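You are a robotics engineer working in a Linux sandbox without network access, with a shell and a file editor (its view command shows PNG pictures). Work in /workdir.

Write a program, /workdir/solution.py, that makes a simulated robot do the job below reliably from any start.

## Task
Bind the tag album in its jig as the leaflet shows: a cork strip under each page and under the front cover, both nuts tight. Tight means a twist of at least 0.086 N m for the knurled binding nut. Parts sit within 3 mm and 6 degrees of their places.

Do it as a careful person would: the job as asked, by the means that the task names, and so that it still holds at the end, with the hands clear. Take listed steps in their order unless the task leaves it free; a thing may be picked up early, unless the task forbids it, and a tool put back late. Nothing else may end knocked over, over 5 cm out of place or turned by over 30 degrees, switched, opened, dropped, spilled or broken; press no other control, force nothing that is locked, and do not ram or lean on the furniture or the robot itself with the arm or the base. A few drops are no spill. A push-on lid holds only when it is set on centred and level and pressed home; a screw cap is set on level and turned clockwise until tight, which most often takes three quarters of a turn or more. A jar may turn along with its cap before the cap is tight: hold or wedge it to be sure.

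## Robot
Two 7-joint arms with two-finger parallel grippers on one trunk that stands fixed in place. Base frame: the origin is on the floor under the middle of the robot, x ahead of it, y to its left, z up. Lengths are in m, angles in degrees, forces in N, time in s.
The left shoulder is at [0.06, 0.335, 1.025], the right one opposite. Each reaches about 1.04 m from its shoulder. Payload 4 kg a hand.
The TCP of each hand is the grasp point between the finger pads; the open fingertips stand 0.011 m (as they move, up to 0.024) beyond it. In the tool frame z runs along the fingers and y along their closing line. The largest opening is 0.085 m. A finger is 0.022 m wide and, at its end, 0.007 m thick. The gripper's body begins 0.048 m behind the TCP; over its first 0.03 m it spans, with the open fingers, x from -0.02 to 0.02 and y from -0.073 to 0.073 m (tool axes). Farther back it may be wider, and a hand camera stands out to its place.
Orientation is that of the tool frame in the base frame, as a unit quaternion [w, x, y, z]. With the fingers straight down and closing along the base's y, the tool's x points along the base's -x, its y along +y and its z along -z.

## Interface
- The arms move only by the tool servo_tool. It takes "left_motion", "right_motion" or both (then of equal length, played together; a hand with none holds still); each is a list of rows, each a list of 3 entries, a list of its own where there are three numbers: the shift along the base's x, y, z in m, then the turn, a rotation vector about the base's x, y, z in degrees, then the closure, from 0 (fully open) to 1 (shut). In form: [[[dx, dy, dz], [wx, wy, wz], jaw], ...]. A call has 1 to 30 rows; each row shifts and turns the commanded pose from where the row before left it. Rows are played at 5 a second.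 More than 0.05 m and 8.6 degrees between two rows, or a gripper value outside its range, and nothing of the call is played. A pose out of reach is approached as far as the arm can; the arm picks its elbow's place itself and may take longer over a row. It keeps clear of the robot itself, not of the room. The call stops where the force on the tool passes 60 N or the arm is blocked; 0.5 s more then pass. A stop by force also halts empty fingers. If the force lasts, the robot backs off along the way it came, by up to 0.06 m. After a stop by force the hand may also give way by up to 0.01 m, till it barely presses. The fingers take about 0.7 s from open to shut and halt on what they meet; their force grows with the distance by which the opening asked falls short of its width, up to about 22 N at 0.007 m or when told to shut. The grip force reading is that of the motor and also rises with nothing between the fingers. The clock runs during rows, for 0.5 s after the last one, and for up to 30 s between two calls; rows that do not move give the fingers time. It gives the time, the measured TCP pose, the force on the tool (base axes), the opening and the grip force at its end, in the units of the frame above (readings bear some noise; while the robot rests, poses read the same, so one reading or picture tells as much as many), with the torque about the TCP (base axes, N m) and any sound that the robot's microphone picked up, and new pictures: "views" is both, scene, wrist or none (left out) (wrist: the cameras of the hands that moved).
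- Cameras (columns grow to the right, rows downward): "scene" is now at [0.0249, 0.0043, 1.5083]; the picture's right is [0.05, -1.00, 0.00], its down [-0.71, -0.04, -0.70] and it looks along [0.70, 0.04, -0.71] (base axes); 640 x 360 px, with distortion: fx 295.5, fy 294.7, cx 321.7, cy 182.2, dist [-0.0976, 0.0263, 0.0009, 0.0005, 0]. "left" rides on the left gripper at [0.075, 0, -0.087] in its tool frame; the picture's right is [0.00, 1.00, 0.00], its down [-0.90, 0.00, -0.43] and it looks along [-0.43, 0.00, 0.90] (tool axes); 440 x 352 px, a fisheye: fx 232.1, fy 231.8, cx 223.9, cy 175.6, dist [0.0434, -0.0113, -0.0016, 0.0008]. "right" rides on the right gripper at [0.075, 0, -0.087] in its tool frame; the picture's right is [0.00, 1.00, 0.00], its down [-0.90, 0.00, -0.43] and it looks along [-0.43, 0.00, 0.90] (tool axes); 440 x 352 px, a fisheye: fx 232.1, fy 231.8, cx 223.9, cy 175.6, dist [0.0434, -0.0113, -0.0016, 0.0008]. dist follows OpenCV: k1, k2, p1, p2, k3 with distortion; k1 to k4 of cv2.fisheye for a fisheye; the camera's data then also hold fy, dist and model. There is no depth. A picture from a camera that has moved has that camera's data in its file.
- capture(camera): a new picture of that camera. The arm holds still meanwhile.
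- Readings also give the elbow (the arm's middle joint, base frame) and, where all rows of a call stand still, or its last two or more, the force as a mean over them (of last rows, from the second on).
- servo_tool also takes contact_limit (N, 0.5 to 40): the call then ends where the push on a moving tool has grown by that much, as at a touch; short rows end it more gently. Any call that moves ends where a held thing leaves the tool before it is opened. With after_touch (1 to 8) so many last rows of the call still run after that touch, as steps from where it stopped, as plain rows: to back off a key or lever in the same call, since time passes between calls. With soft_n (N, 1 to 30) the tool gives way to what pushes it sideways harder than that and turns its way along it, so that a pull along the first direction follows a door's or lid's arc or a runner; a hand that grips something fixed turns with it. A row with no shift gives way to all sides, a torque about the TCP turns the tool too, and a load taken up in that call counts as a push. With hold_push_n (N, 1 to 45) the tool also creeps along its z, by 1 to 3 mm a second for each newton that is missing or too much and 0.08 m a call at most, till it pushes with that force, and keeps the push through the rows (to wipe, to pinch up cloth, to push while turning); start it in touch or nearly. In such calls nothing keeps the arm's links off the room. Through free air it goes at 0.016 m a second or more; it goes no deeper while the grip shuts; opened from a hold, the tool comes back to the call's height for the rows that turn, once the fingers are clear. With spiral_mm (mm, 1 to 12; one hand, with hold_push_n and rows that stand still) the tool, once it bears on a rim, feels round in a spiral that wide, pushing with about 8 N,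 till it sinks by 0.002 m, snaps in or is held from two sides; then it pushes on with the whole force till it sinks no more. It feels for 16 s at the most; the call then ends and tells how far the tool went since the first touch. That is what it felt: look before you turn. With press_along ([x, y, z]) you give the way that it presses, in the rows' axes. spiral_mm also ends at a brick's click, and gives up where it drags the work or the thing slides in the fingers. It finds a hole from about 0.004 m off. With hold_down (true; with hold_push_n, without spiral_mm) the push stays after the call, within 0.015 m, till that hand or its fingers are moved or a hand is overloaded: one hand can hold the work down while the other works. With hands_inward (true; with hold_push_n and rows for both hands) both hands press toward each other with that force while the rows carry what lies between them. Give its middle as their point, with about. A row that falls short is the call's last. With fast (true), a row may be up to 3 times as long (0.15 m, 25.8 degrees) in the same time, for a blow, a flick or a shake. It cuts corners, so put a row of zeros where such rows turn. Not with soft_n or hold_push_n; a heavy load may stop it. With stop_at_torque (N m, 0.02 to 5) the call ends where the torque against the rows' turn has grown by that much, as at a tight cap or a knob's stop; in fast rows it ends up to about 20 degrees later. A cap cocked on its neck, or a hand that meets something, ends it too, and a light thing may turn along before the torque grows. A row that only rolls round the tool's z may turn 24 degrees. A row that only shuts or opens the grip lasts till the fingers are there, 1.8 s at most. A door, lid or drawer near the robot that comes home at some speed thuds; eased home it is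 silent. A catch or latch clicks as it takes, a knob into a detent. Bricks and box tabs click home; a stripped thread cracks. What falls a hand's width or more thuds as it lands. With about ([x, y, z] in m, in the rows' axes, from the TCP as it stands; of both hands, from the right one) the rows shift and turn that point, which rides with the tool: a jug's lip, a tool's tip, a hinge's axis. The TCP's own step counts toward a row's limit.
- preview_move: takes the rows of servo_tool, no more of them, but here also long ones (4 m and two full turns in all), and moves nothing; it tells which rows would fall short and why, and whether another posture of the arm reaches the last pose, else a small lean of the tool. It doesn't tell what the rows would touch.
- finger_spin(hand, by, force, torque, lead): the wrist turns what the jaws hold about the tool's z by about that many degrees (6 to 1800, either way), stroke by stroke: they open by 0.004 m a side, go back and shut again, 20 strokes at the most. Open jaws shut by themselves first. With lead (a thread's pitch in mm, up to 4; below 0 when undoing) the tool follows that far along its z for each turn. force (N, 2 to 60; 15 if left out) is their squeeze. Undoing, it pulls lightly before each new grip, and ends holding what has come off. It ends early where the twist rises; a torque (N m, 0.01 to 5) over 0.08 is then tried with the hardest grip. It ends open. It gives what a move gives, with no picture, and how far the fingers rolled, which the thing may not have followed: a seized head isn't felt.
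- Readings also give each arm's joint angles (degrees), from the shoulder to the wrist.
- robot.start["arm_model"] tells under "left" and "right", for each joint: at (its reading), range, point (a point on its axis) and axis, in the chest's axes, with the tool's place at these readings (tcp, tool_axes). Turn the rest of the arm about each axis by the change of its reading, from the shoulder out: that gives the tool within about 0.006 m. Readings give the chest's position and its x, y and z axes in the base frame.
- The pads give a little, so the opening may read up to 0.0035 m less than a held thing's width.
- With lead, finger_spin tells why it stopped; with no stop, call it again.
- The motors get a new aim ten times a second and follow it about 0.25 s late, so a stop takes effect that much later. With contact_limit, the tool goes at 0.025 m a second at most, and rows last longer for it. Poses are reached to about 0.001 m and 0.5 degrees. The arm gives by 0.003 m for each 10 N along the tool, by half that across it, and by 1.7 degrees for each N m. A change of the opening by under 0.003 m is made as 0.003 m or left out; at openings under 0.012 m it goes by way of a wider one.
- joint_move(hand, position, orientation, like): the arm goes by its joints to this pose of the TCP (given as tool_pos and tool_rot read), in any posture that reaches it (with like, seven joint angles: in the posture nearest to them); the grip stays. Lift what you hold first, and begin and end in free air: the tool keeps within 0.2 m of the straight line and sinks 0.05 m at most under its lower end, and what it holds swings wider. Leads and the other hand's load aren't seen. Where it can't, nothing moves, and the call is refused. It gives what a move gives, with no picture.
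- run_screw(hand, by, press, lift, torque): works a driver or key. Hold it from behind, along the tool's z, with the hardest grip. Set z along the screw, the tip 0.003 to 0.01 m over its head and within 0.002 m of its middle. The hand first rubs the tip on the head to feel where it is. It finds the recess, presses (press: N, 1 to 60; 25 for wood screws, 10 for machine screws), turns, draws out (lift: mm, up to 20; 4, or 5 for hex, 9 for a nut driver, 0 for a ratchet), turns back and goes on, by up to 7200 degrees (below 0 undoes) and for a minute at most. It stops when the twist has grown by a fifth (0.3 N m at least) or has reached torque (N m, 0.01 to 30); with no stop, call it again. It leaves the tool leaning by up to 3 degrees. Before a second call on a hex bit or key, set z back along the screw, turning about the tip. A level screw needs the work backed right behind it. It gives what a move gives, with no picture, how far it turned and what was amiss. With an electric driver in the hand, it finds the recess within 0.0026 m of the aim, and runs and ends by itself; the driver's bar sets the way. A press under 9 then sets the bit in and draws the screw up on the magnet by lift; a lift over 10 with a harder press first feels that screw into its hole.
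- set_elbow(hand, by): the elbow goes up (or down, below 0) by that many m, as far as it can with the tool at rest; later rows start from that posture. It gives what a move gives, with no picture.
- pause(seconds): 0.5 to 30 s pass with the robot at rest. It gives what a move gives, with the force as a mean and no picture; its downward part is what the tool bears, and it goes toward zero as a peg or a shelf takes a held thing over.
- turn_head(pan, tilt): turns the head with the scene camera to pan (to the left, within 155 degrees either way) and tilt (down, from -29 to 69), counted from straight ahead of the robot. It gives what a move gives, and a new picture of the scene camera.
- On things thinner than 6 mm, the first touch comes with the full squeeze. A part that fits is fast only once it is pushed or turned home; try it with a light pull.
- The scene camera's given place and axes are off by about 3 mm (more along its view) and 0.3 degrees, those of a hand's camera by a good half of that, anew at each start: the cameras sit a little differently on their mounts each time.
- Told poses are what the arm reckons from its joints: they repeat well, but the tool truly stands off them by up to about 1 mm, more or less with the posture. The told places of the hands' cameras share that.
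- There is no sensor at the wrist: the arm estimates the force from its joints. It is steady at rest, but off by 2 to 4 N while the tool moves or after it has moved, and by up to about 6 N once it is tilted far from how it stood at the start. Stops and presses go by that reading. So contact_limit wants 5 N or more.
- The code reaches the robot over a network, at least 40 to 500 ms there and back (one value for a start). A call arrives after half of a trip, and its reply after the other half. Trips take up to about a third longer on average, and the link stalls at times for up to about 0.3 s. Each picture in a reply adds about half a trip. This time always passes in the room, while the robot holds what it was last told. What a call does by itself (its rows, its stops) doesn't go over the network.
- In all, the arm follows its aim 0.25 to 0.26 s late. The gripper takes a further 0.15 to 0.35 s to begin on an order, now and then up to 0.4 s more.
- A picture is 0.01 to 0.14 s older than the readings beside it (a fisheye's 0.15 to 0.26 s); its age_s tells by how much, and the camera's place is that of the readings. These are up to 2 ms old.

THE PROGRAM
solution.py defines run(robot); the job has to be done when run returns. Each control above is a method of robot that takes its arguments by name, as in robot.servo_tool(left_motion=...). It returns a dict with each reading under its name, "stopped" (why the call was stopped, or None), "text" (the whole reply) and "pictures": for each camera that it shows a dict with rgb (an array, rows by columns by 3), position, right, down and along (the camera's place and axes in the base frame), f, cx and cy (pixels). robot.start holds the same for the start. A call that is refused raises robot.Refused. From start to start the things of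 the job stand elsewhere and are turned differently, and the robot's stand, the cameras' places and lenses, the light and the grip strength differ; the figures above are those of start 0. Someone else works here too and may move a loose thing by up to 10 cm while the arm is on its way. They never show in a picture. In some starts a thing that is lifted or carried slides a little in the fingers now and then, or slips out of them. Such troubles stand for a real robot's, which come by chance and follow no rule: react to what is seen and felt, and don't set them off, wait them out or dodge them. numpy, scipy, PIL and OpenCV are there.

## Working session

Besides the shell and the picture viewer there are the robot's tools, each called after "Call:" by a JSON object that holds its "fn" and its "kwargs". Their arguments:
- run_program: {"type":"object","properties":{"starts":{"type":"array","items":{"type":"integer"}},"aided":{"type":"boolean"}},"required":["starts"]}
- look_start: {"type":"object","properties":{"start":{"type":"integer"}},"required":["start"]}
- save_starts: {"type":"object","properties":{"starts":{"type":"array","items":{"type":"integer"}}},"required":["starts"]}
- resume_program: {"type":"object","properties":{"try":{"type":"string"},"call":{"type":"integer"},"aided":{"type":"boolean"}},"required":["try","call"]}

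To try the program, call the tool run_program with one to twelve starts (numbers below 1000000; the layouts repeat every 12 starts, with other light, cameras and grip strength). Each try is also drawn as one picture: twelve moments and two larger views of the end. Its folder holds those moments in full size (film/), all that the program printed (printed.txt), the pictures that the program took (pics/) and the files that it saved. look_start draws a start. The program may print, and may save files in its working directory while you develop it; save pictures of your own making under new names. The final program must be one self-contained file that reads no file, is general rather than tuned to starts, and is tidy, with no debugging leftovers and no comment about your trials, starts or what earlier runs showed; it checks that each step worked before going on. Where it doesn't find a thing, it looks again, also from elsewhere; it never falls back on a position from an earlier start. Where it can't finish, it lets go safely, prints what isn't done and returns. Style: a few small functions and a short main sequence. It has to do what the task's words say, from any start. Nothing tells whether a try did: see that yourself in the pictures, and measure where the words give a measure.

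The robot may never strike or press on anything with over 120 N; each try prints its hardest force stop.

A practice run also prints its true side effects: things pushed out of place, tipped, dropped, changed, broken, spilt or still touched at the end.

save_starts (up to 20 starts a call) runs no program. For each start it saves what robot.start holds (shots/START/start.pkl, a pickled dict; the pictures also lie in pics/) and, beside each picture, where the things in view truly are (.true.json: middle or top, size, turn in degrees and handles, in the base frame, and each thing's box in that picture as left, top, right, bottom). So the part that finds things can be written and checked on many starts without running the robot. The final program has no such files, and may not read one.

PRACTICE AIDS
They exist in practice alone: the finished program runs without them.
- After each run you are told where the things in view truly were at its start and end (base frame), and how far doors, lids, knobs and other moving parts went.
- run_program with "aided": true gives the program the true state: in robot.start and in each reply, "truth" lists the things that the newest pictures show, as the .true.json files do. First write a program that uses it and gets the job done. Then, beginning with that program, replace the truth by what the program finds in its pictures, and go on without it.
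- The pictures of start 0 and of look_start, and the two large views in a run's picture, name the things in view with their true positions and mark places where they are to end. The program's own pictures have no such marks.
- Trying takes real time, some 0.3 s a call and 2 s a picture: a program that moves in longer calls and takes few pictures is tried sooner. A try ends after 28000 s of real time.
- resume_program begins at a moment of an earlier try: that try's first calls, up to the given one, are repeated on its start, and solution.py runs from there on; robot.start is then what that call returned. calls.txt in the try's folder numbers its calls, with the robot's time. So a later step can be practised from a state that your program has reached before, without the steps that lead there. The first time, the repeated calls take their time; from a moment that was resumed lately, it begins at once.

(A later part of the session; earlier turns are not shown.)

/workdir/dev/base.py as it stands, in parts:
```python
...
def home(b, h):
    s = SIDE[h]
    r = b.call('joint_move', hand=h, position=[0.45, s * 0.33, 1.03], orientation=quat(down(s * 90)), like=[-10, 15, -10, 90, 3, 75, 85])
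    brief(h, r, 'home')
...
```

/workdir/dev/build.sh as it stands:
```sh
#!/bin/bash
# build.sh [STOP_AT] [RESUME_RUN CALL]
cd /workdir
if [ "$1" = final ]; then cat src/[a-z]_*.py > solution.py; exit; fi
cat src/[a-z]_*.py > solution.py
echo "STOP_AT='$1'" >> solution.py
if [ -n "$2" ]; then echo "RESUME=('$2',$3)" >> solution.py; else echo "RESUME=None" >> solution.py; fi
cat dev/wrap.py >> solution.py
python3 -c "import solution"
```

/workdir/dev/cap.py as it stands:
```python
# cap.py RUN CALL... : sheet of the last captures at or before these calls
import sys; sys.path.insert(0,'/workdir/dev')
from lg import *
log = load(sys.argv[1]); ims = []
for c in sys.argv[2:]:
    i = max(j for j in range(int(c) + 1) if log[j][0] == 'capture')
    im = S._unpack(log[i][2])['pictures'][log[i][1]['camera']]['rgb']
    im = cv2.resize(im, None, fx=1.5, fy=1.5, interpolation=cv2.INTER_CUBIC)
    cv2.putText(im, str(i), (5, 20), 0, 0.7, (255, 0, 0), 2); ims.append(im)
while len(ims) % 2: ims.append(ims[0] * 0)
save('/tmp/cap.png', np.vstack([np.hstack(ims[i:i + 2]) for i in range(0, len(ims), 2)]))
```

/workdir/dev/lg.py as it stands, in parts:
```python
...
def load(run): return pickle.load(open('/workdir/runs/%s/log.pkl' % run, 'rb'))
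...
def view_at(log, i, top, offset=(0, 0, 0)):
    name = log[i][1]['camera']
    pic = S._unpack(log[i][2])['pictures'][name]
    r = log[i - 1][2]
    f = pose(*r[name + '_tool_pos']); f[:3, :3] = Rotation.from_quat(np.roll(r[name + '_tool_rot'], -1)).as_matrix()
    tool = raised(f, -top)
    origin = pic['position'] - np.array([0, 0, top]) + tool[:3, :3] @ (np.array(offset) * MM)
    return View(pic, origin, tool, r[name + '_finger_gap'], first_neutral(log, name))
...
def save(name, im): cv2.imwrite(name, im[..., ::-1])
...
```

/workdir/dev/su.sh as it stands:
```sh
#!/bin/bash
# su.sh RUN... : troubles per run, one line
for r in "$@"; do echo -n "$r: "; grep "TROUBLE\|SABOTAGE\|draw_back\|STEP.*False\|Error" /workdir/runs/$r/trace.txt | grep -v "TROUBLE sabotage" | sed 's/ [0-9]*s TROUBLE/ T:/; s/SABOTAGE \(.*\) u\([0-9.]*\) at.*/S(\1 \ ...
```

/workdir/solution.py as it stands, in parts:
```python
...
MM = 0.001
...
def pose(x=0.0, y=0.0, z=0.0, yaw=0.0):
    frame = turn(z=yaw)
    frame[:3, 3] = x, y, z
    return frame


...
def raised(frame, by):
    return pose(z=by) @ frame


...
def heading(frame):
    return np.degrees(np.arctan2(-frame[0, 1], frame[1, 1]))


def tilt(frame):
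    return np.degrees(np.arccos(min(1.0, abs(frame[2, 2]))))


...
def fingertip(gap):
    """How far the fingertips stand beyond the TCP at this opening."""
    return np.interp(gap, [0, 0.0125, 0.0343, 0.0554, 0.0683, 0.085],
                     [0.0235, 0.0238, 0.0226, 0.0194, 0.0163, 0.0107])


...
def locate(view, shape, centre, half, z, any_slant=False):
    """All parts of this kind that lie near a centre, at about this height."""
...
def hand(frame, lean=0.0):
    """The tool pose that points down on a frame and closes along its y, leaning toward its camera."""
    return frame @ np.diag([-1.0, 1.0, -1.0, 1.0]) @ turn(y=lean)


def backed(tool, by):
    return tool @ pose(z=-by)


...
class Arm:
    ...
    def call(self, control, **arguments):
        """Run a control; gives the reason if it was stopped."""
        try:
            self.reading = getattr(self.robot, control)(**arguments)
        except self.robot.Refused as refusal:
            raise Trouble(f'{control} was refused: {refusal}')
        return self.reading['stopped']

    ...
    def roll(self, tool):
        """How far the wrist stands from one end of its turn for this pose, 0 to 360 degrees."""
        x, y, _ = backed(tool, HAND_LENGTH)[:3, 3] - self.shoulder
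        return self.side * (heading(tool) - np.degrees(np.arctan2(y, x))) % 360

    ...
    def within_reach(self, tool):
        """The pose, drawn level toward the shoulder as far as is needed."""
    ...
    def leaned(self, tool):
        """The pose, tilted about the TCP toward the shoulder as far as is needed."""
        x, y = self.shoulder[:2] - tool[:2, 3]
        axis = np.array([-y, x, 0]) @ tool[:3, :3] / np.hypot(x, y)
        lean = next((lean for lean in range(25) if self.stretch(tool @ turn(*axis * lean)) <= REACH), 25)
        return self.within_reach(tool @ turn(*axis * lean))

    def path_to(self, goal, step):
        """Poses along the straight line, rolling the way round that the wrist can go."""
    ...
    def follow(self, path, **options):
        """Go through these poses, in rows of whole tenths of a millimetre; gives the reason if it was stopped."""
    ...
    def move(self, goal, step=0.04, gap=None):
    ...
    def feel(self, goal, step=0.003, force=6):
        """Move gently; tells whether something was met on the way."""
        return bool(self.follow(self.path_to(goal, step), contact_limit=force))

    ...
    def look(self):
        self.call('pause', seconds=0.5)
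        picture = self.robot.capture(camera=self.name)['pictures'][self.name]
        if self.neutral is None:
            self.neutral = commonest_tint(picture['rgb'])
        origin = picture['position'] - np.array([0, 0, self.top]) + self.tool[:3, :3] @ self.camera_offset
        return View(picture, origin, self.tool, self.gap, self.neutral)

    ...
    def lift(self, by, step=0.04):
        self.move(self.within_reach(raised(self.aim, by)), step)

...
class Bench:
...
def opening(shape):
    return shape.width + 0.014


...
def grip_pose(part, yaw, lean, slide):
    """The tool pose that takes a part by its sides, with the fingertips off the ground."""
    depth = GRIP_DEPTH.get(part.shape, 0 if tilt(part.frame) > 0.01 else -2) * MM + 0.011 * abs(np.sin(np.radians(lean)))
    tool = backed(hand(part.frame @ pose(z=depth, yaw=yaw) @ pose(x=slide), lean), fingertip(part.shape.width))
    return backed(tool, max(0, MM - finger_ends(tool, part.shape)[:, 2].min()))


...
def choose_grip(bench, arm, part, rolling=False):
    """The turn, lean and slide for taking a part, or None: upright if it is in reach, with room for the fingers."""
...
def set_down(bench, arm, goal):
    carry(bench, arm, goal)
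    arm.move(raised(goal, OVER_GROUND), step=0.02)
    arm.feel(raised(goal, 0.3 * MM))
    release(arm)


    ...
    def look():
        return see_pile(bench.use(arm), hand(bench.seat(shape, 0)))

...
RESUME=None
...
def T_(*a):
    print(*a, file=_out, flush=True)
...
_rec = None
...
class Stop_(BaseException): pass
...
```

```bash
cd /workdir; dev/su.sh 018_start1 018_start3 018_start5 018_start7 | sed 's/T: the fingers did not get round the/MISS/g'; for r in 1 3 5 7; do echo == $r; grep -B7 "TROUBLE the fingers did not" runs/018_start$r/trace.txt | grep "look_again\|draw_back\|feel .* True" | cut -c1-135 | head -12; done
```

```text
018_start1: #61 S(nut 0.93) #143 S(st 0.69) #173 S(st 0.26) #266 T: the green slipped out of the fingers #297 S(green 0.08) #330 DRAW #330 MISS green #361 T: the green slipped out of the fingers #388 S(green 0.51) #423 DRAW #423 MISS green #454 DRAW #454 MISS green #485 T: the green slipped out of the fingers #516 DRAW #516 MISS green #570 T: the green does not go onto the posts #608 DRAW #608 MISS green #679 S(st 0.44) #711 DRAW #711 MISS st #743 DRAW #743 MISS st #776 DRAW #776 MISS st #808 DRAW #808 MISS st #841 DRAW #841 MISS st #873 DRAW #873 MISS st #906 DRAW #906 MISS st #933 MISS st #961 MISS st #988 MISS st #1016 MISS st #1019 2071s attempt STEP add_layer ['st'] False 
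018_start3: #62 S(nut 0.55) #93 S(nut 0.09) #122 MISS lying nut #149 MISS lying nut #232 S(st 0.73) #286 S(st 0.63) #379 S(green 0.11) #414 DRAW #414 MISS green #447 DRAW #447 MISS green #480 DRAW #480 MISS green #508 MISS green #541 DRAW #541 MISS green #569 MISS green #602 DRAW #602 MISS green #635 DRAW #635 MISS green #668 DRAW #668 MISS green #701 DRAW #701 MISS green #734 DRAW #734 MISS green #737 1340s attempt STEP add_layer ['green'] False 
018_start5: #96 S(st 0.72) #126 S(st 0.63) #157 DRAW #157 MISS st #189 DRAW #189 MISS st #250 DRAW #250 MISS st #278 MISS st #311 DRAW #311 MISS st #339 MISS st #372 DRAW #372 MISS st #400 MISS st #433 DRAW #433 MISS st #461 MISS st #464 812s attempt STEP add_layer ['st'] False 
018_start7: #60 S(nut 0.24) #89 S(nut 0.26) #185 S(st 0.43) #215 S(st 0.46) #280 S(green 0.08) #313 S(green 0.49) #342 S(green 0.23) #377 DRAW #377 MISS green #408 DRAW #408 MISS green #475 S(st 0.40) #545 S(pink 0.77) #576 S(pink 0.31) #670 S(st 0.54) #700 S(st 0.18) #730 DRAW #730 MISS st #762 DRAW #762 MISS st #793 DRAW #793 MISS st #825 DRAW #825 MISS st #856 DRAW #856 MISS st #888 DRAW #888 MISS st #914 MISS st #941 MISS st #971 MISS st #998 MISS st #1001 1716s attempt STEP add_layer ['st'] False 
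== 1
#321 624s look_again True green page [643.7 241.1 16.2 y-148.52 t3.11] true 644 241 13 y-148 t3 q0.98
#329 640s feel left True off [0.12 -0.60 -9.66 | 0.05 -0.20 -0.19] F [0.2, -0.6, -0.1]
#330 642s draw_back tool [647.8 263.5 42.0 y-148.53 t0.36] F [0.8, -0.8, 4.9]
#414 811s look_again True green page [636.2 240.3 16.7 y-52.62 t4.39] true 637 240 13 y-53 t5 q0.99
#422 831s feel left True off [-0.37 -0.23 -10.50 | 0.06 -0.13 0.10] F [-1.1, 0.2, 0.2]
#423 834s draw_back tool [640.5 263.6 42.9 y-52.72 t0.46] F [-2.0, -2.1, 6.8]
#445 880s look_again True green page [642.4 264.8 15.9 y-54.83 t5.78] true 643 265 13 y-55 t7 q0.98
#453 900s feel left True off [0.32 0.22 -9.98 | -0.05 -0.11 0.09] F [-0.4, 2.7, -0.9]
#454 903s draw_back tool [646.0 286.8 42.0 y-55.03 t0.47] F [-1.6, -2.6, 6.1]
#507 1010s look_again True green page [639.7 278.4 16.0 y-55.14 t6.86] true 640 279 13 y-55 t8 q0.98
#515 1030s feel left True off [-0.31 0.49 -10.31 | 0.04 0.09 0.04] F [-0.4, 0.2, 0.3]
#516 1033s draw_back tool [645.0 302.0 42.2 y-55.18 t0.16] F [-1.6, -1.6, 6.0]
== 3
#115 226s look_again False lying nut [722.9 19.3 0.0 y102.00 t0.00] true 723 20 -4 y-164 t90 q1.00
#119 230s look_again True lying nut [723.4 18.9 0.0 y108.00 t0.00] true 723 20 -4 y-164 t90 q1.00
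#122 236s feel left True off [1.63 0.21 -9.47 | -0.30 0.34 -0.11] F [-1.4, 1.7, 4.5]
#142 274s look_again False lying nut [723.4 19.1 0.0 y102.00 t0.00] true 723 20 -4 y-164 t90 q1.00
#146 279s look_again True lying nut [723.5 18.8 0.0 y108.00 t0.00] true 723 20 -4 y-164 t90 q1.00
#149 284s feel left True off [0.47 0.26 -9.59 | -0.05 0.15 0.02] F [-0.2, -0.2, 2.4]
#405 727s look_again True green page [741.4 301.7 12.0 y178.58 t3.19] true 741 302 10 y179 t3 q0.97
#413 742s feel left True off [0.16 0.23 -9.02 | -0.11 -0.00 -0.15] F [1.3, 1.2, 2.4]
#414 745s draw_back tool [748.5 323.8 37.4 y178.62 t0.32] F [-0.7, -1.4, 7.9]
#438 788s look_again True green page [749.4 320.7 12.0 y-179.95 t3.32] true 750 321 10 y-180 t3 q0.96
#446 804s feel left True off [0.56 -0.61 -8.91 | 0.42 0.10 -0.06] F [0.8, -1.0, 3.2]
#447 806s draw_back tool [751.1 335.8 37.1 y180.00 t0.16] F [-0.8, -1.1, 6.1]
== 5
#149 267s look_again True cork strip [635.0 -139.7 3.3 y36.26 t5.44] true 635 -141 0 y36 t174 q1.00
#152 273s feel right True off [0.48 0.05 -5.25 | -0.12 0.07 0.13] F [-1.6, -0.5, 1.4]
#156 283s feel right True off [-0.06 0.29 -12.44 | -0.25 0.06 -0.21] F [-0.9, 0.0, -0.1]
#157 285s draw_back tool [632.2 -160.4 34.3 y36.73 t0.57] F [-1.2, 4.5, 8.7]
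#181 326s look_again True cork strip [634.0 -157.8 3.2 y37.35 t5.17] true 634 -159 0 y37 t174 q0.99
#189 344s draw_back tool [633.4 -158.2 22.8 y37.34 t0.11] F [-0.7, -2.2, 3.0]
#237 416s look_again False cork strip [622.5 -162.5 0.0 y20.39 t0.00] true 623 -164 0 y20 t0 q0.78
#241 419s look_again True cork strip [623.5 -162.2 0.0 y20.32 t0.00] true 623 -164 0 y20 t0 q1.00
#249 437s feel right True off [-0.23 -0.40 -9.06 | -0.13 0.19 -0.17] F [-1.5, 1.0, 0.6]
#250 439s draw_back tool [630.8 -175.4 27.5 y20.62 t0.46] F [-2.3, 4.1, 6.9]
#274 481s look_again True cork strip [629.5 -173.7 1.2 y20.55 t2.88] true 629 -176 0 y21 t0 q1.00
#302 526s look_again True cork strip [628.9 -172.4 0.0 y20.82 t0.00] true 628 -174 0 y21 t0 q0.98
== 7
#368 645s look_again True green page [682.7 169.1 15.9 y-147.94 t2.70] true 683 169 13 y-148 t3 q0.99
#376 659s feel left True off [0.60 0.25 -9.69 | 0.20 0.06 0.02] F [0.6, 1.0, 0.8]
#377 662s draw_back tool [689.0 192.5 41.9 y-148.06 t0.11] F [2.7, 1.8, 3.3]
#399 698s look_again True green page [684.5 198.3 16.1 y-149.66 t2.50] true 685 198 13 y-150 t3 q0.99
#407 712s feel left True off [0.34 0.20 -9.61 | 0.07 0.13 -0.03] F [1.5, 0.5, 1.6]
#408 715s draw_back tool [690.6 220.2 41.9 y-149.84 t0.26] F [0.0, -1.5, 6.2]
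#722 1221s look_again True cork strip [676.2 -163.8 0.0 y36.13 t0.00] true 675 -164 0 y36 t0 q1.00
#725 1227s feel right True off [0.19 1.31 -7.64 | -0.29 0.15 -0.24] F [0.6, 0.0, 1.0]
#729 1238s feel right True off [0.38 0.94 -9.10 | 0.10 -0.29 0.19] F [0.5, -0.5, 1.2]
#730 1240s draw_back tool [678.0 -186.5 27.5 y36.11 t0.62] F [0.2, 1.8, 6.1]
#754 1281s look_again True cork strip [677.7 -183.4 0.0 y35.86 t0.00] true 677 -184 0 y36 t0 q1.00
#757 1287s feel right True off [0.05 0.32 -7.44 | 0.00 0.00 -0.14] F [-0.4, -0.7, 1.2]
```

```bash
cd /workdir; sed -i 's/fx=1.5, fy=1.5/fx=1.2, fy=1.2/; s/while len(ims) % 2/while len(ims) % 3/; s/ims\[i:i + 2\]) for i in range(0, len(ims), 2)/ims[i:i + 3]) for i in range(0, len(ims), 3)/; s/log = load(sys.argv\[1\]); ims = \[\]/ims = []/; s/for c in sys.argv\[2:\]:/for c in sys.argv[1:]:\n    if "_" in c: log = load(c); continue/' dev/cap.py; python3 dev/cap.py 018_start1 321 414 703 018_start3 119 405 018_start5 149 018_start7 368 722 754; python3 - <<'E'
import pickle
for run,calls in (('018_start1',(323,324,325,326)),('018_start3',(407,408,409,410,442)),('018_start7',(370,371,372,373))):
    log=pickle.load(open('/workdir/runs/%s/log.pkl'%run,'rb'))
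    for i in calls: print(run[4:],i, log[i][2]['left_finger_gap'], log[i][2]['left_tool_pos'], log[i][2]['left_ft_force'], log[i][2]['left_grip_force'], (log[i][2]['stopped'] or '')[:60])
E
```

```text
start1 323 0.07 [0.6451, 0.2424, 0.8542] [0.4, 1.5, -1.4] 0.0 
start1 324 0.07 [0.6445, 0.2422, 0.8364] [-1.1, -0.9, -1.4] 0.1 
start1 325 0.048 [0.645, 0.2424, 0.8381] [-1.1, -0.5, 1.1] 0.3 
start1 326 0.06 [0.6449, 0.2416, 0.8365] [1.5, -1.0, -2.2] 0.1 
start3 407 0.07 [0.7413, 0.3039, 0.8494] [0.8, -0.4, 3.3] 0.1 
start3 408 0.07 [0.7412, 0.3029, 0.8312] [0.9, 0.5, 1.8] 0.1 
start3 409 0.046 [0.7422, 0.3017, 0.8356] [-0.7, -1.6, 5.6] 1.6 
start3 410 0.058 [0.742, 0.302, 0.8348] [0.6, -0.8, 2.6] 0.1 
start3 442 0.048 [0.7503, 0.3221, 0.8354] [-0.9, 0.1, 4.0] 0.0 
start7 370 0.0699 [0.6836, 0.1702, 0.8535] [0.2, 0.6, 1.9] 0.0 
start7 371 0.0699 [0.6835, 0.17, 0.8358] [1.4, 0.7, -0.1] 0.0 
start7 372 0.0483 [0.684, 0.1693, 0.839] [1.2, -0.3, 4.3] 0.9 
start7 373 0.0604 [0.6837, 0.1702, 0.8364] [1.5, 0.5, 1.7] 0.2 
```

View /tmp/cap.png

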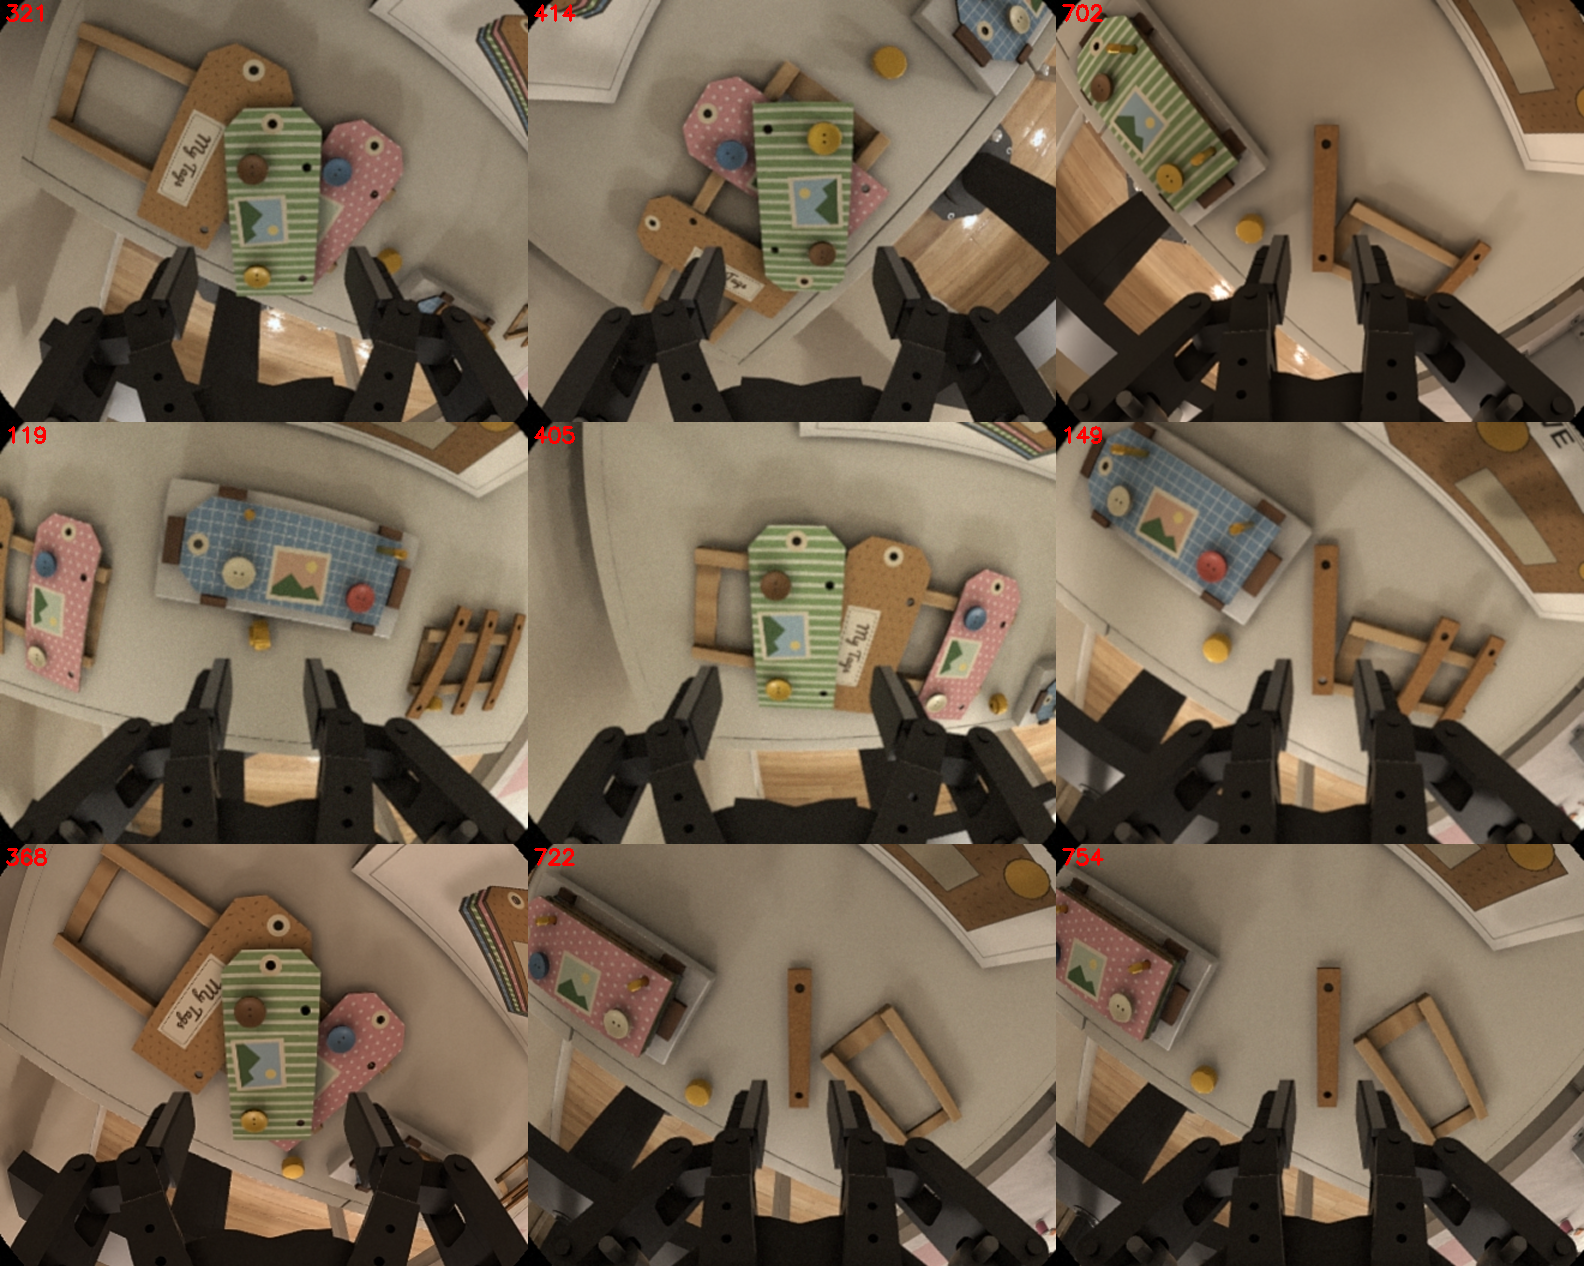

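```bash
cd /workdir; grep -h "take True" runs/016_start2/trace.txt | cut -c1-80 | head -8; cat > dev/x1.py <<'E'

def trial(bench, arm, part, depth, squeeze, push=None):
    grip = choose_grip(bench, arm, part); shape = part.shape
    arm.move(arm.leaned(hand(pose(*part.frame[:2, 3], .088, heading(grip_pose(part, *grip))))), gap=opening(shape))
    view = arm.look(); found = locate(view, shape, part.frame[:2, 3], (.02, .02), part.frame[2, 3])
    part.frame = found[0].frame; z0 = part.frame[2, 3]
    tool = backed(hand(part.frame @ pose(z=depth * MM, yaw=grip[0]), grip[1]), fingertip(shape.width))
    arm.move(arm.within_reach(raised(tool, .02))); arm.follow(arm.path_to(tool, .004))
    z1 = arm.tool[2, 3] - tool[2, 3]
    arm.grip(shape.width - squeeze * MM)
    row = 'z%.1f t%.1f depth %d squeeze %.1f: dz %.1f -> %.1f gap %.1f F %.1f Fz %.1f' % (z0 / MM, tilt(part.frame), depth, squeeze, z1 / MM, (arm.tool[2, 3] - tool[2, 3]) / MM, arm.gap / MM, arm.reading['left_grip_force'], arm.reading['left_ft_force'][2])
    st = arm.follow(arm.path_to(raised(tool, .012), .01)); arm.call('pause', seconds=1)
    view = arm.look(); tz = [t for t in _rec.truth if 'green' in t['name']][0]
    ok = tz['foot_top_z'][0] - .8 > z0 + .004
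    T_('TRIAL', row, '| lifted gap %.1f F %.1f true foot %.0f t%d' % (arm.gap / MM, arm.reading['left_grip_force'], (tz['foot_top_z'][0] - .8) / MM, tz['tilt']), 'OK' if ok else 'FAIL', (st or '')[-20:])
    return ok, tool
def experiment(bench, arm, part):
    for depth, squeeze in VARIANTS:
        ok, tool = trial(bench, arm, part, depth, squeeze)
        if ok: arm.feel(raised(tool, .001))
        arm.grip(opening(part.shape)); arm.lift(.02)
    if TABLE:
        ok, tool = trial(bench, arm, part, -2, 3)
        if ok:
            arm.load = part, np.linalg.inv(tool) @ part.frame
            spot = pose(bench.home[0, 3] + .005, bench.home[1, 3] + .04, 0, -90)
            g = min((spot @ pose(yaw=y) @ np.linalg.inv(arm.load[1]) for y in (0, 180)), key=lambda t: abs(arm.roll(t) - 180))
            set_down(bench, arm, g); part.frame = g @ np.linalg.inv(tool) @ part.frame
            for depth, squeeze in VARIANTS:
                ok, tool = trial(bench, arm, part, depth, squeeze)
                if ok: arm.feel(raised(tool, .001))
                arm.grip(opening(part.shape)); arm.lift(.02)
    raise Stop_()
_la = look_again
def look_again(bench, view, part):
    r = _la(bench, view, part)
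    if len(_rec.log) > RESUME[1]: experiment(bench, bench.left, part)
    return r
E
dev/build.sh "" runs/018_start1 321; echo "VARIANTS=[(-2,3),(-2,2),(-2,4),(-1,3),(0,3),(-3,3),(-3,8),(-2,8),(-1,8)]; TABLE=True" >> solution.py; cat dev/x1.py >> solution.py; python3 -c "import solution"
```

```text
#59 116s take True right [210   0   0] gap 0.0199
#76 141s take True left [165   0   0] gap 0.0196
#128 224s take True right [180.   0.   0.] gap 0.0151
#164 277s take True left [0. 0. 0.] gap 0.0559
#201 334s take True right [180.   0.   0.] gap 0.0151
#246 407s take True left [0. 0. 0.] gap 0.0559
#282 458s take True right [180.   0.   0.] gap 0.0149
#318 508s take True left [0. 0. 0.] gap 0.0559
```

Call:
{"fn": "resume_program", "kwargs": {"try": "018_start1", "call": 321, "aided": true}}

```text
start 1: the program ran to its end; ended at 1488 s after 547 calls; force stops 0; side effects: album jig was pushed out of place; picture: runs/019_start1/film.png
truly, at the start (base frame, m): cork strip middle [0.669, -0.138, 0.812], turned 26.0 degrees; green page middle [0.656, 0.379, 0.814], turned -180.0 degrees; cork strip middle [0.689, -0.178, 0.812], turned 26.0 degrees; pink page middle [0.657, 0.209, 0.814], turned -180.0 degrees; cork strip middle [0.708, -0.219, 0.812], turned 26.0 degrees; brown front cover middle [0.657, 0.294, 0.811], turned -180.0 degrees; knurled binding nut middle [0.639, 0.026, 0.806], turned 30.0 degrees; knurled binding nut middle [0.65, 0.084, 0.806], turned -114.0 degrees; strip rest middle [0.689, -0.178, 0.805], turned -64.0 degrees
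truly, at the end (base frame, m): cork strip middle [0.64, 0.015, 0.823], turned 90.0 degrees; green page middle [0.721, 0.049, 0.804], turned 88.0 degrees; cork strip middle [0.689, -0.178, 0.812], turned 26.0 degrees; pink page middle [0.656, 0.212, 0.814], turned -179.0 degrees; cork strip middle [0.708, -0.219, 0.812], turned 26.0 degrees; brown front cover middle [0.657, 0.294, 0.811], turned -180.0 degrees; knurled binding nut middle [0.616, -0.084, 0.806], turned 30.0 degrees; knurled binding nut middle [0.649, 0.138, 0.806], turned -114.0 degrees; blue back cover middle [0.62, 0.025, 0.835], turned -90.0 degrees; binding jig middle [0.62, 0.024, 0.811], turned -90.0 degrees; album leaflet middle [0.879, 0.053, 0.94], turned -86.0 degrees; strip rest middle [0.689, -0.178, 0.805], turned -64.0 degrees; page rest middle [0.657, 0.294, 0.805], turned -90.0 degrees; top left small parts cabinet drawer middle [0.825, -0.605, 0.994], slid to 0.0 (shut 0.0, open 0.125); sheet of pink paper middle [0.47, -0.63, 0.76], its own corners [[0.366, -0.555, 0.76], [0.374, -0.715, 0.76], [0.574, -0.705, 0.76], [0.566, -0.545, 0.76]], 100% lying open; middle left small parts cabinet drawer middle [0.825, -0.605, 0.897], slid to 0.0 (shut 0.0, open 0.125)
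truly, parts that move: middle left small parts cabinet drawer slides from 0 (shut) to 125 (open) mm: 0 at the start, 0 to 0 on the way, 0 at the end; top left small parts cabinet drawer slides from 0 (shut) to 125 (open) mm: 0 at the start, 0 to 0 on the way, 0 at the end; bottom left small parts cabinet drawer slides from 0 (shut) to 125 (open) mm: 0 at the start, 0 to 0 on the way, 0 at the end; right low cupboard door turns from 0 (shut) to 108 (open) degrees: 0 at the start, 0 to 0 on the way, 0 at the end; left low cupboard door turns from 0 (shut) to 108 (open) degrees: 0 at the start, 0 to 0 on the way, 0 at the end
Trouble: sabotage.
Trouble: sabotage.
Trouble: sabotage.
Trouble: the green page slipped out of the fingers.
Trouble: sabotage.
Trouble: the green page slipped out of the fingers.
Trouble: sabotage.
stopped for development
```

```bash
cd /workdir; grep "TRIAL\|Error" runs/019_start1/trace.txt | cut -c7-
```

```text
z16.0 t2.6 depth -2 squeeze 3.0: dz -0.2 -> -0.4 gap 56.0 F 19.6 Fz 0.0 | lifted gap 56.0 F 20.3 true foot 25 t3 OK 
z16.2 t2.7 depth -2 squeeze 2.0: dz -0.1 -> -0.1 gap 56.0 F 20.0 Fz -1.3 | lifted gap 56.0 F 19.9 true foot 25 t3 OK 
z16.3 t2.8 depth -2 squeeze 4.0: dz 0.0 -> -0.1 gap 56.0 F 20.5 Fz -0.9 | lifted gap 56.0 F 19.9 true foot 25 t3 OK 
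z16.2 t2.6 depth -1 squeeze 3.0: dz -0.1 -> 0.3 gap 56.0 F 20.5 Fz -0.7 | lifted gap 56.0 F 20.8 true foot 25 t3 OK 
z16.3 t2.9 depth 0 squeeze 3.0: dz 0.4 -> 0.2 gap 53.2 F 0.0 Fz -0.7 | lifted gap 53.2 F 0.0 true foot 13 t3 FAIL 
z16.1 t2.6 depth -3 squeeze 3.0: dz -0.4 -> 0.3 gap 56.0 F 19.6 Fz -2.2 | lifted gap 56.0 F 19.7 true foot 25 t3 OK 
z16.4 t2.6 depth -3 squeeze 8.0: dz 0.5 -> 0.3 gap 56.0 F 32.7 Fz -0.6 | lifted gap 56.0 F 33.2 true foot 24 t3 OK 
z16.2 t2.7 depth -2 squeeze 8.0: dz 0.2 -> 0.3 gap 56.0 F 33.4 Fz -2.0 | lifted gap 56.0 F 32.9 true foot 25 t3 OK 
z16.4 t3.0 depth -1 squeeze 8.0: dz -0.1 -> 0.4 gap 56.0 F 32.7 Fz -0.5 | lifted gap 56.0 F 32.6 true foot 25 t3 OK 
z16.2 t2.7 depth -2 squeeze 3.0: dz 0.4 -> 0.6 gap 56.0 F 19.8 Fz 1.1 | lifted gap 56.0 F 19.9 true foot 23 t3 OK 
z15.2 t6.9 depth -2 squeeze 3.0: dz -0.7 -> 0.0 gap 56.0 F 20.0 Fz -2.1 | lifted gap 56.0 F 19.9 true foot 23 t9 OK 
z15.0 t6.6 depth -2 squeeze 2.0: dz 0.2 -> 0.4 gap 56.0 F 20.8 Fz -0.2 | lifted gap 56.0 F 19.7 true foot 23 t9 OK 
z14.8 t7.2 depth -2 squeeze 4.0: dz -0.1 -> 0.4 gap 56.0 F 20.6 Fz -0.7 | lifted gap 56.0 F 20.3 true foot 24 t8 OK 
z14.9 t7.1 depth -1 squeeze 3.0: dz -0.1 -> 0.3 gap 56.0 F 20.3 Fz -0.4 | lifted gap 56.0 F 19.8 true foot 23 t8 OK 
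z14.7 t7.2 depth 0 squeeze 3.0: dz 0.0 -> -0.1 gap 56.0 F 20.3 Fz -1.7 | lifted gap 56.0 F 20.5 true foot 23 t10 OK 
z15.0 t7.2 depth -3 squeeze 3.0: dz -0.9 -> 0.1 gap 56.0 F 20.4 Fz -0.2 | lifted gap 56.0 F 19.3 true foot 23 t9 OK 
z15.1 t7.1 depth -3 squeeze 8.0: dz 0.0 -> -0.3 gap 56.0 F 32.7 Fz -1.1 | lifted gap 56.0 F 32.8 true foot 23 t9 OK 
z15.1 t7.4 depth -2 squeeze 8.0: dz 0.3 -> 0.2 gap 56.0 F 32.6 Fz -0.9 | lifted gap 56.0 F 32.8 true foot 22 t10 OK 
z14.9 t6.9 depth -1 squeeze 8.0: dz -0.6 -> -0.5 gap 56.0 F 32.9 Fz -1.5 | lifted gap 56.0 F 33.0 true foot 22 t10 OK 
z15.1 t7.0 depth -2 squeeze 3.0: dz 0.1 -> 0.1 gap 56.0 F 19.8 Fz -0.1 | lifted gap 56.0 F 19.4 true foot 23 t9 OK 
z6.3 t1.3 depth -2 squeeze 3.0: dz -0.0 -> 0.6 gap 56.0 F 20.6 Fz -0.4 | lifted gap 56.0 F 20.5 true foot 12 t7 OK 
z6.1 t0.9 depth -2 squeeze 2.0: dz -0.3 -> 0.4 gap 56.0 F 20.3 Fz -1.4 | lifted gap 56.0 F 19.5 true foot 12 t7 OK 
z7.3 t3.4 depth -2 squeeze 4.0: dz -0.3 -> 0.2 gap 56.0 F 20.5 Fz -2.2 | lifted gap 56.0 F 19.9 true foot 12 t7 OK 
z5.8 t1.1 depth -1 squeeze 3.0: dz -0.2 -> 0.6 gap 56.0 F 20.4 Fz 0.5 | lifted gap 56.0 F 20.4 true foot 11 t7 OK 
z5.7 t1.5 depth 0 squeeze 3.0: dz -0.1 -> 0.6 gap 56.0 F 20.4 Fz -1.4 | lifted gap 56.0 F 20.0 true foot 12 t7 OK 
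z6.6 t3.8 depth -3 squeeze 3.0: dz 0.2 -> 0.6 gap 56.0 F 20.3 Fz -1.2 | lifted gap 56.0 F 20.3 true foot 11 t6 OK 
z6.1 t5.2 depth -3 squeeze 8.0: dz 0.2 -> 0.5 gap 56.0 F 33.3 Fz -3.1 | lifted gap 56.0 F 32.8 true foot 10 t7 FAIL 
z5.9 t4.5 depth -2 squeeze 8.0: dz 0.0 -> 0.7 gap 56.0 F 33.3 Fz -0.4 | lifted gap 56.0 F 33.0 true foot 10 t7 OK 
z6.1 t3.4 depth -1 squeeze 8.0: dz -0.4 -> 0.5 gap 56.0 F 33.0 Fz -0.8 | lifted gap 56.0 F 33.1 true foot 11 t7 OK 
z6.3 t3.9 depth -2 squeeze 3.0: dz -0.0 -> 0.3 gap 56.0 F 20.1 Fz -0.9 | lifted gap 56.0 F 20.1 true foot 11 t7 OK 
z-0.7 t0.1 depth -2 squeeze 3.0: dz 0.1 -> 2.4 gap 56.0 F 21.0 Fz 1.1 | lifted gap 56.0 F 20.7 true foot 10 t0 OK 
z-0.6 t0.4 depth -2 squeeze 2.0: dz -0.4 -> 2.1 gap 56.0 F 20.0 Fz 1.1 | lifted gap 56.0 F 19.4 true foot 10 t0 OK 
z-1.0 t0.8 depth -2 squeeze 4.0: dz -0.2 -> 6.1 gap 52.5 F 0.1 Fz -1.1 | lifted gap 52.5 F 0.0 true foot 0 t0 FAIL now the measured one
z-0.9 t0.4 depth -1 squeeze 3.0: dz -0.9 -> 2.5 gap 56.0 F 20.2 Fz 1.9 | lifted gap 56.0 F 19.5 true foot 9 t0 OK 
z-0.9 t0.3 depth 0 squeeze 3.0: dz -0.9 -> 3.6 gap 53.5 F 0.9 Fz -0.4 | lifted gap 53.5 F 0.0 true foot 0 t0 FAIL 
z-0.8 t0.6 depth -3 squeeze 3.0: dz 0.2 -> 3.9 gap 56.0 F 19.8 Fz 4.3 | lifted gap 56.0 F 20.3 true foot 7 t1 OK 
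z-0.6 t1.0 depth -3 squeeze 8.0: dz 0.4 -> 6.9 gap 48.8 F 1.7 Fz 6.4 | lifted gap 48.0 F 0.1 true foot 0 t0 FAIL 
z-1.0 t0.2 depth -2 squeeze 8.0: dz 0.1 -> 3.8 gap 56.0 F 32.3 Fz 0.6 | lifted gap 56.0 F 32.9 true foot 8 t0 OK 
z-1.1 t0.6 depth -1 squeeze 8.0: dz -0.9 -> 6.4 gap 46.7 F 0.6 Fz 0.8 | lifted gap 46.7 F 0.0 true foot 0 t0 FAIL 
```

```bash
cd /workdir; cat > dev/t16.py <<'E'
import sys; sys.path.insert(0,'/workdir/dev')
from lg import *
ims = []
for c in sys.argv[1:]:
    if '_' in c: log = load(c); continue
    i = max(j for j in range(int(c) + 1) if log[j][0] == 'capture')
    v = view_at(log, i, .8); d = np.linalg.norm(v.tints, axis=-1)
    im = v.picture['rgb'].copy()
    im[d > .08] = (255, 255, 0); im[d > .12] = (255, 128, 0); im[d > .16] = (255, 0, 0); im[d > .22] = (120, 0, 0)
    ims.append(im[:280])
while len(ims) % 3: ims.append(ims[0] * 0)
save('/tmp/cap.png', np.vstack([np.hstack(ims[i:i + 3]) for i in range(0, len(ims), 3)]))
E
python3 dev/t16.py 018_start1 703 018_start3 119 018_start5 149 018_start7 722 016_start4 293 016_start20 56 016_start23 125 016_start2 125 014_start19 56
```

```text
(no output)
```

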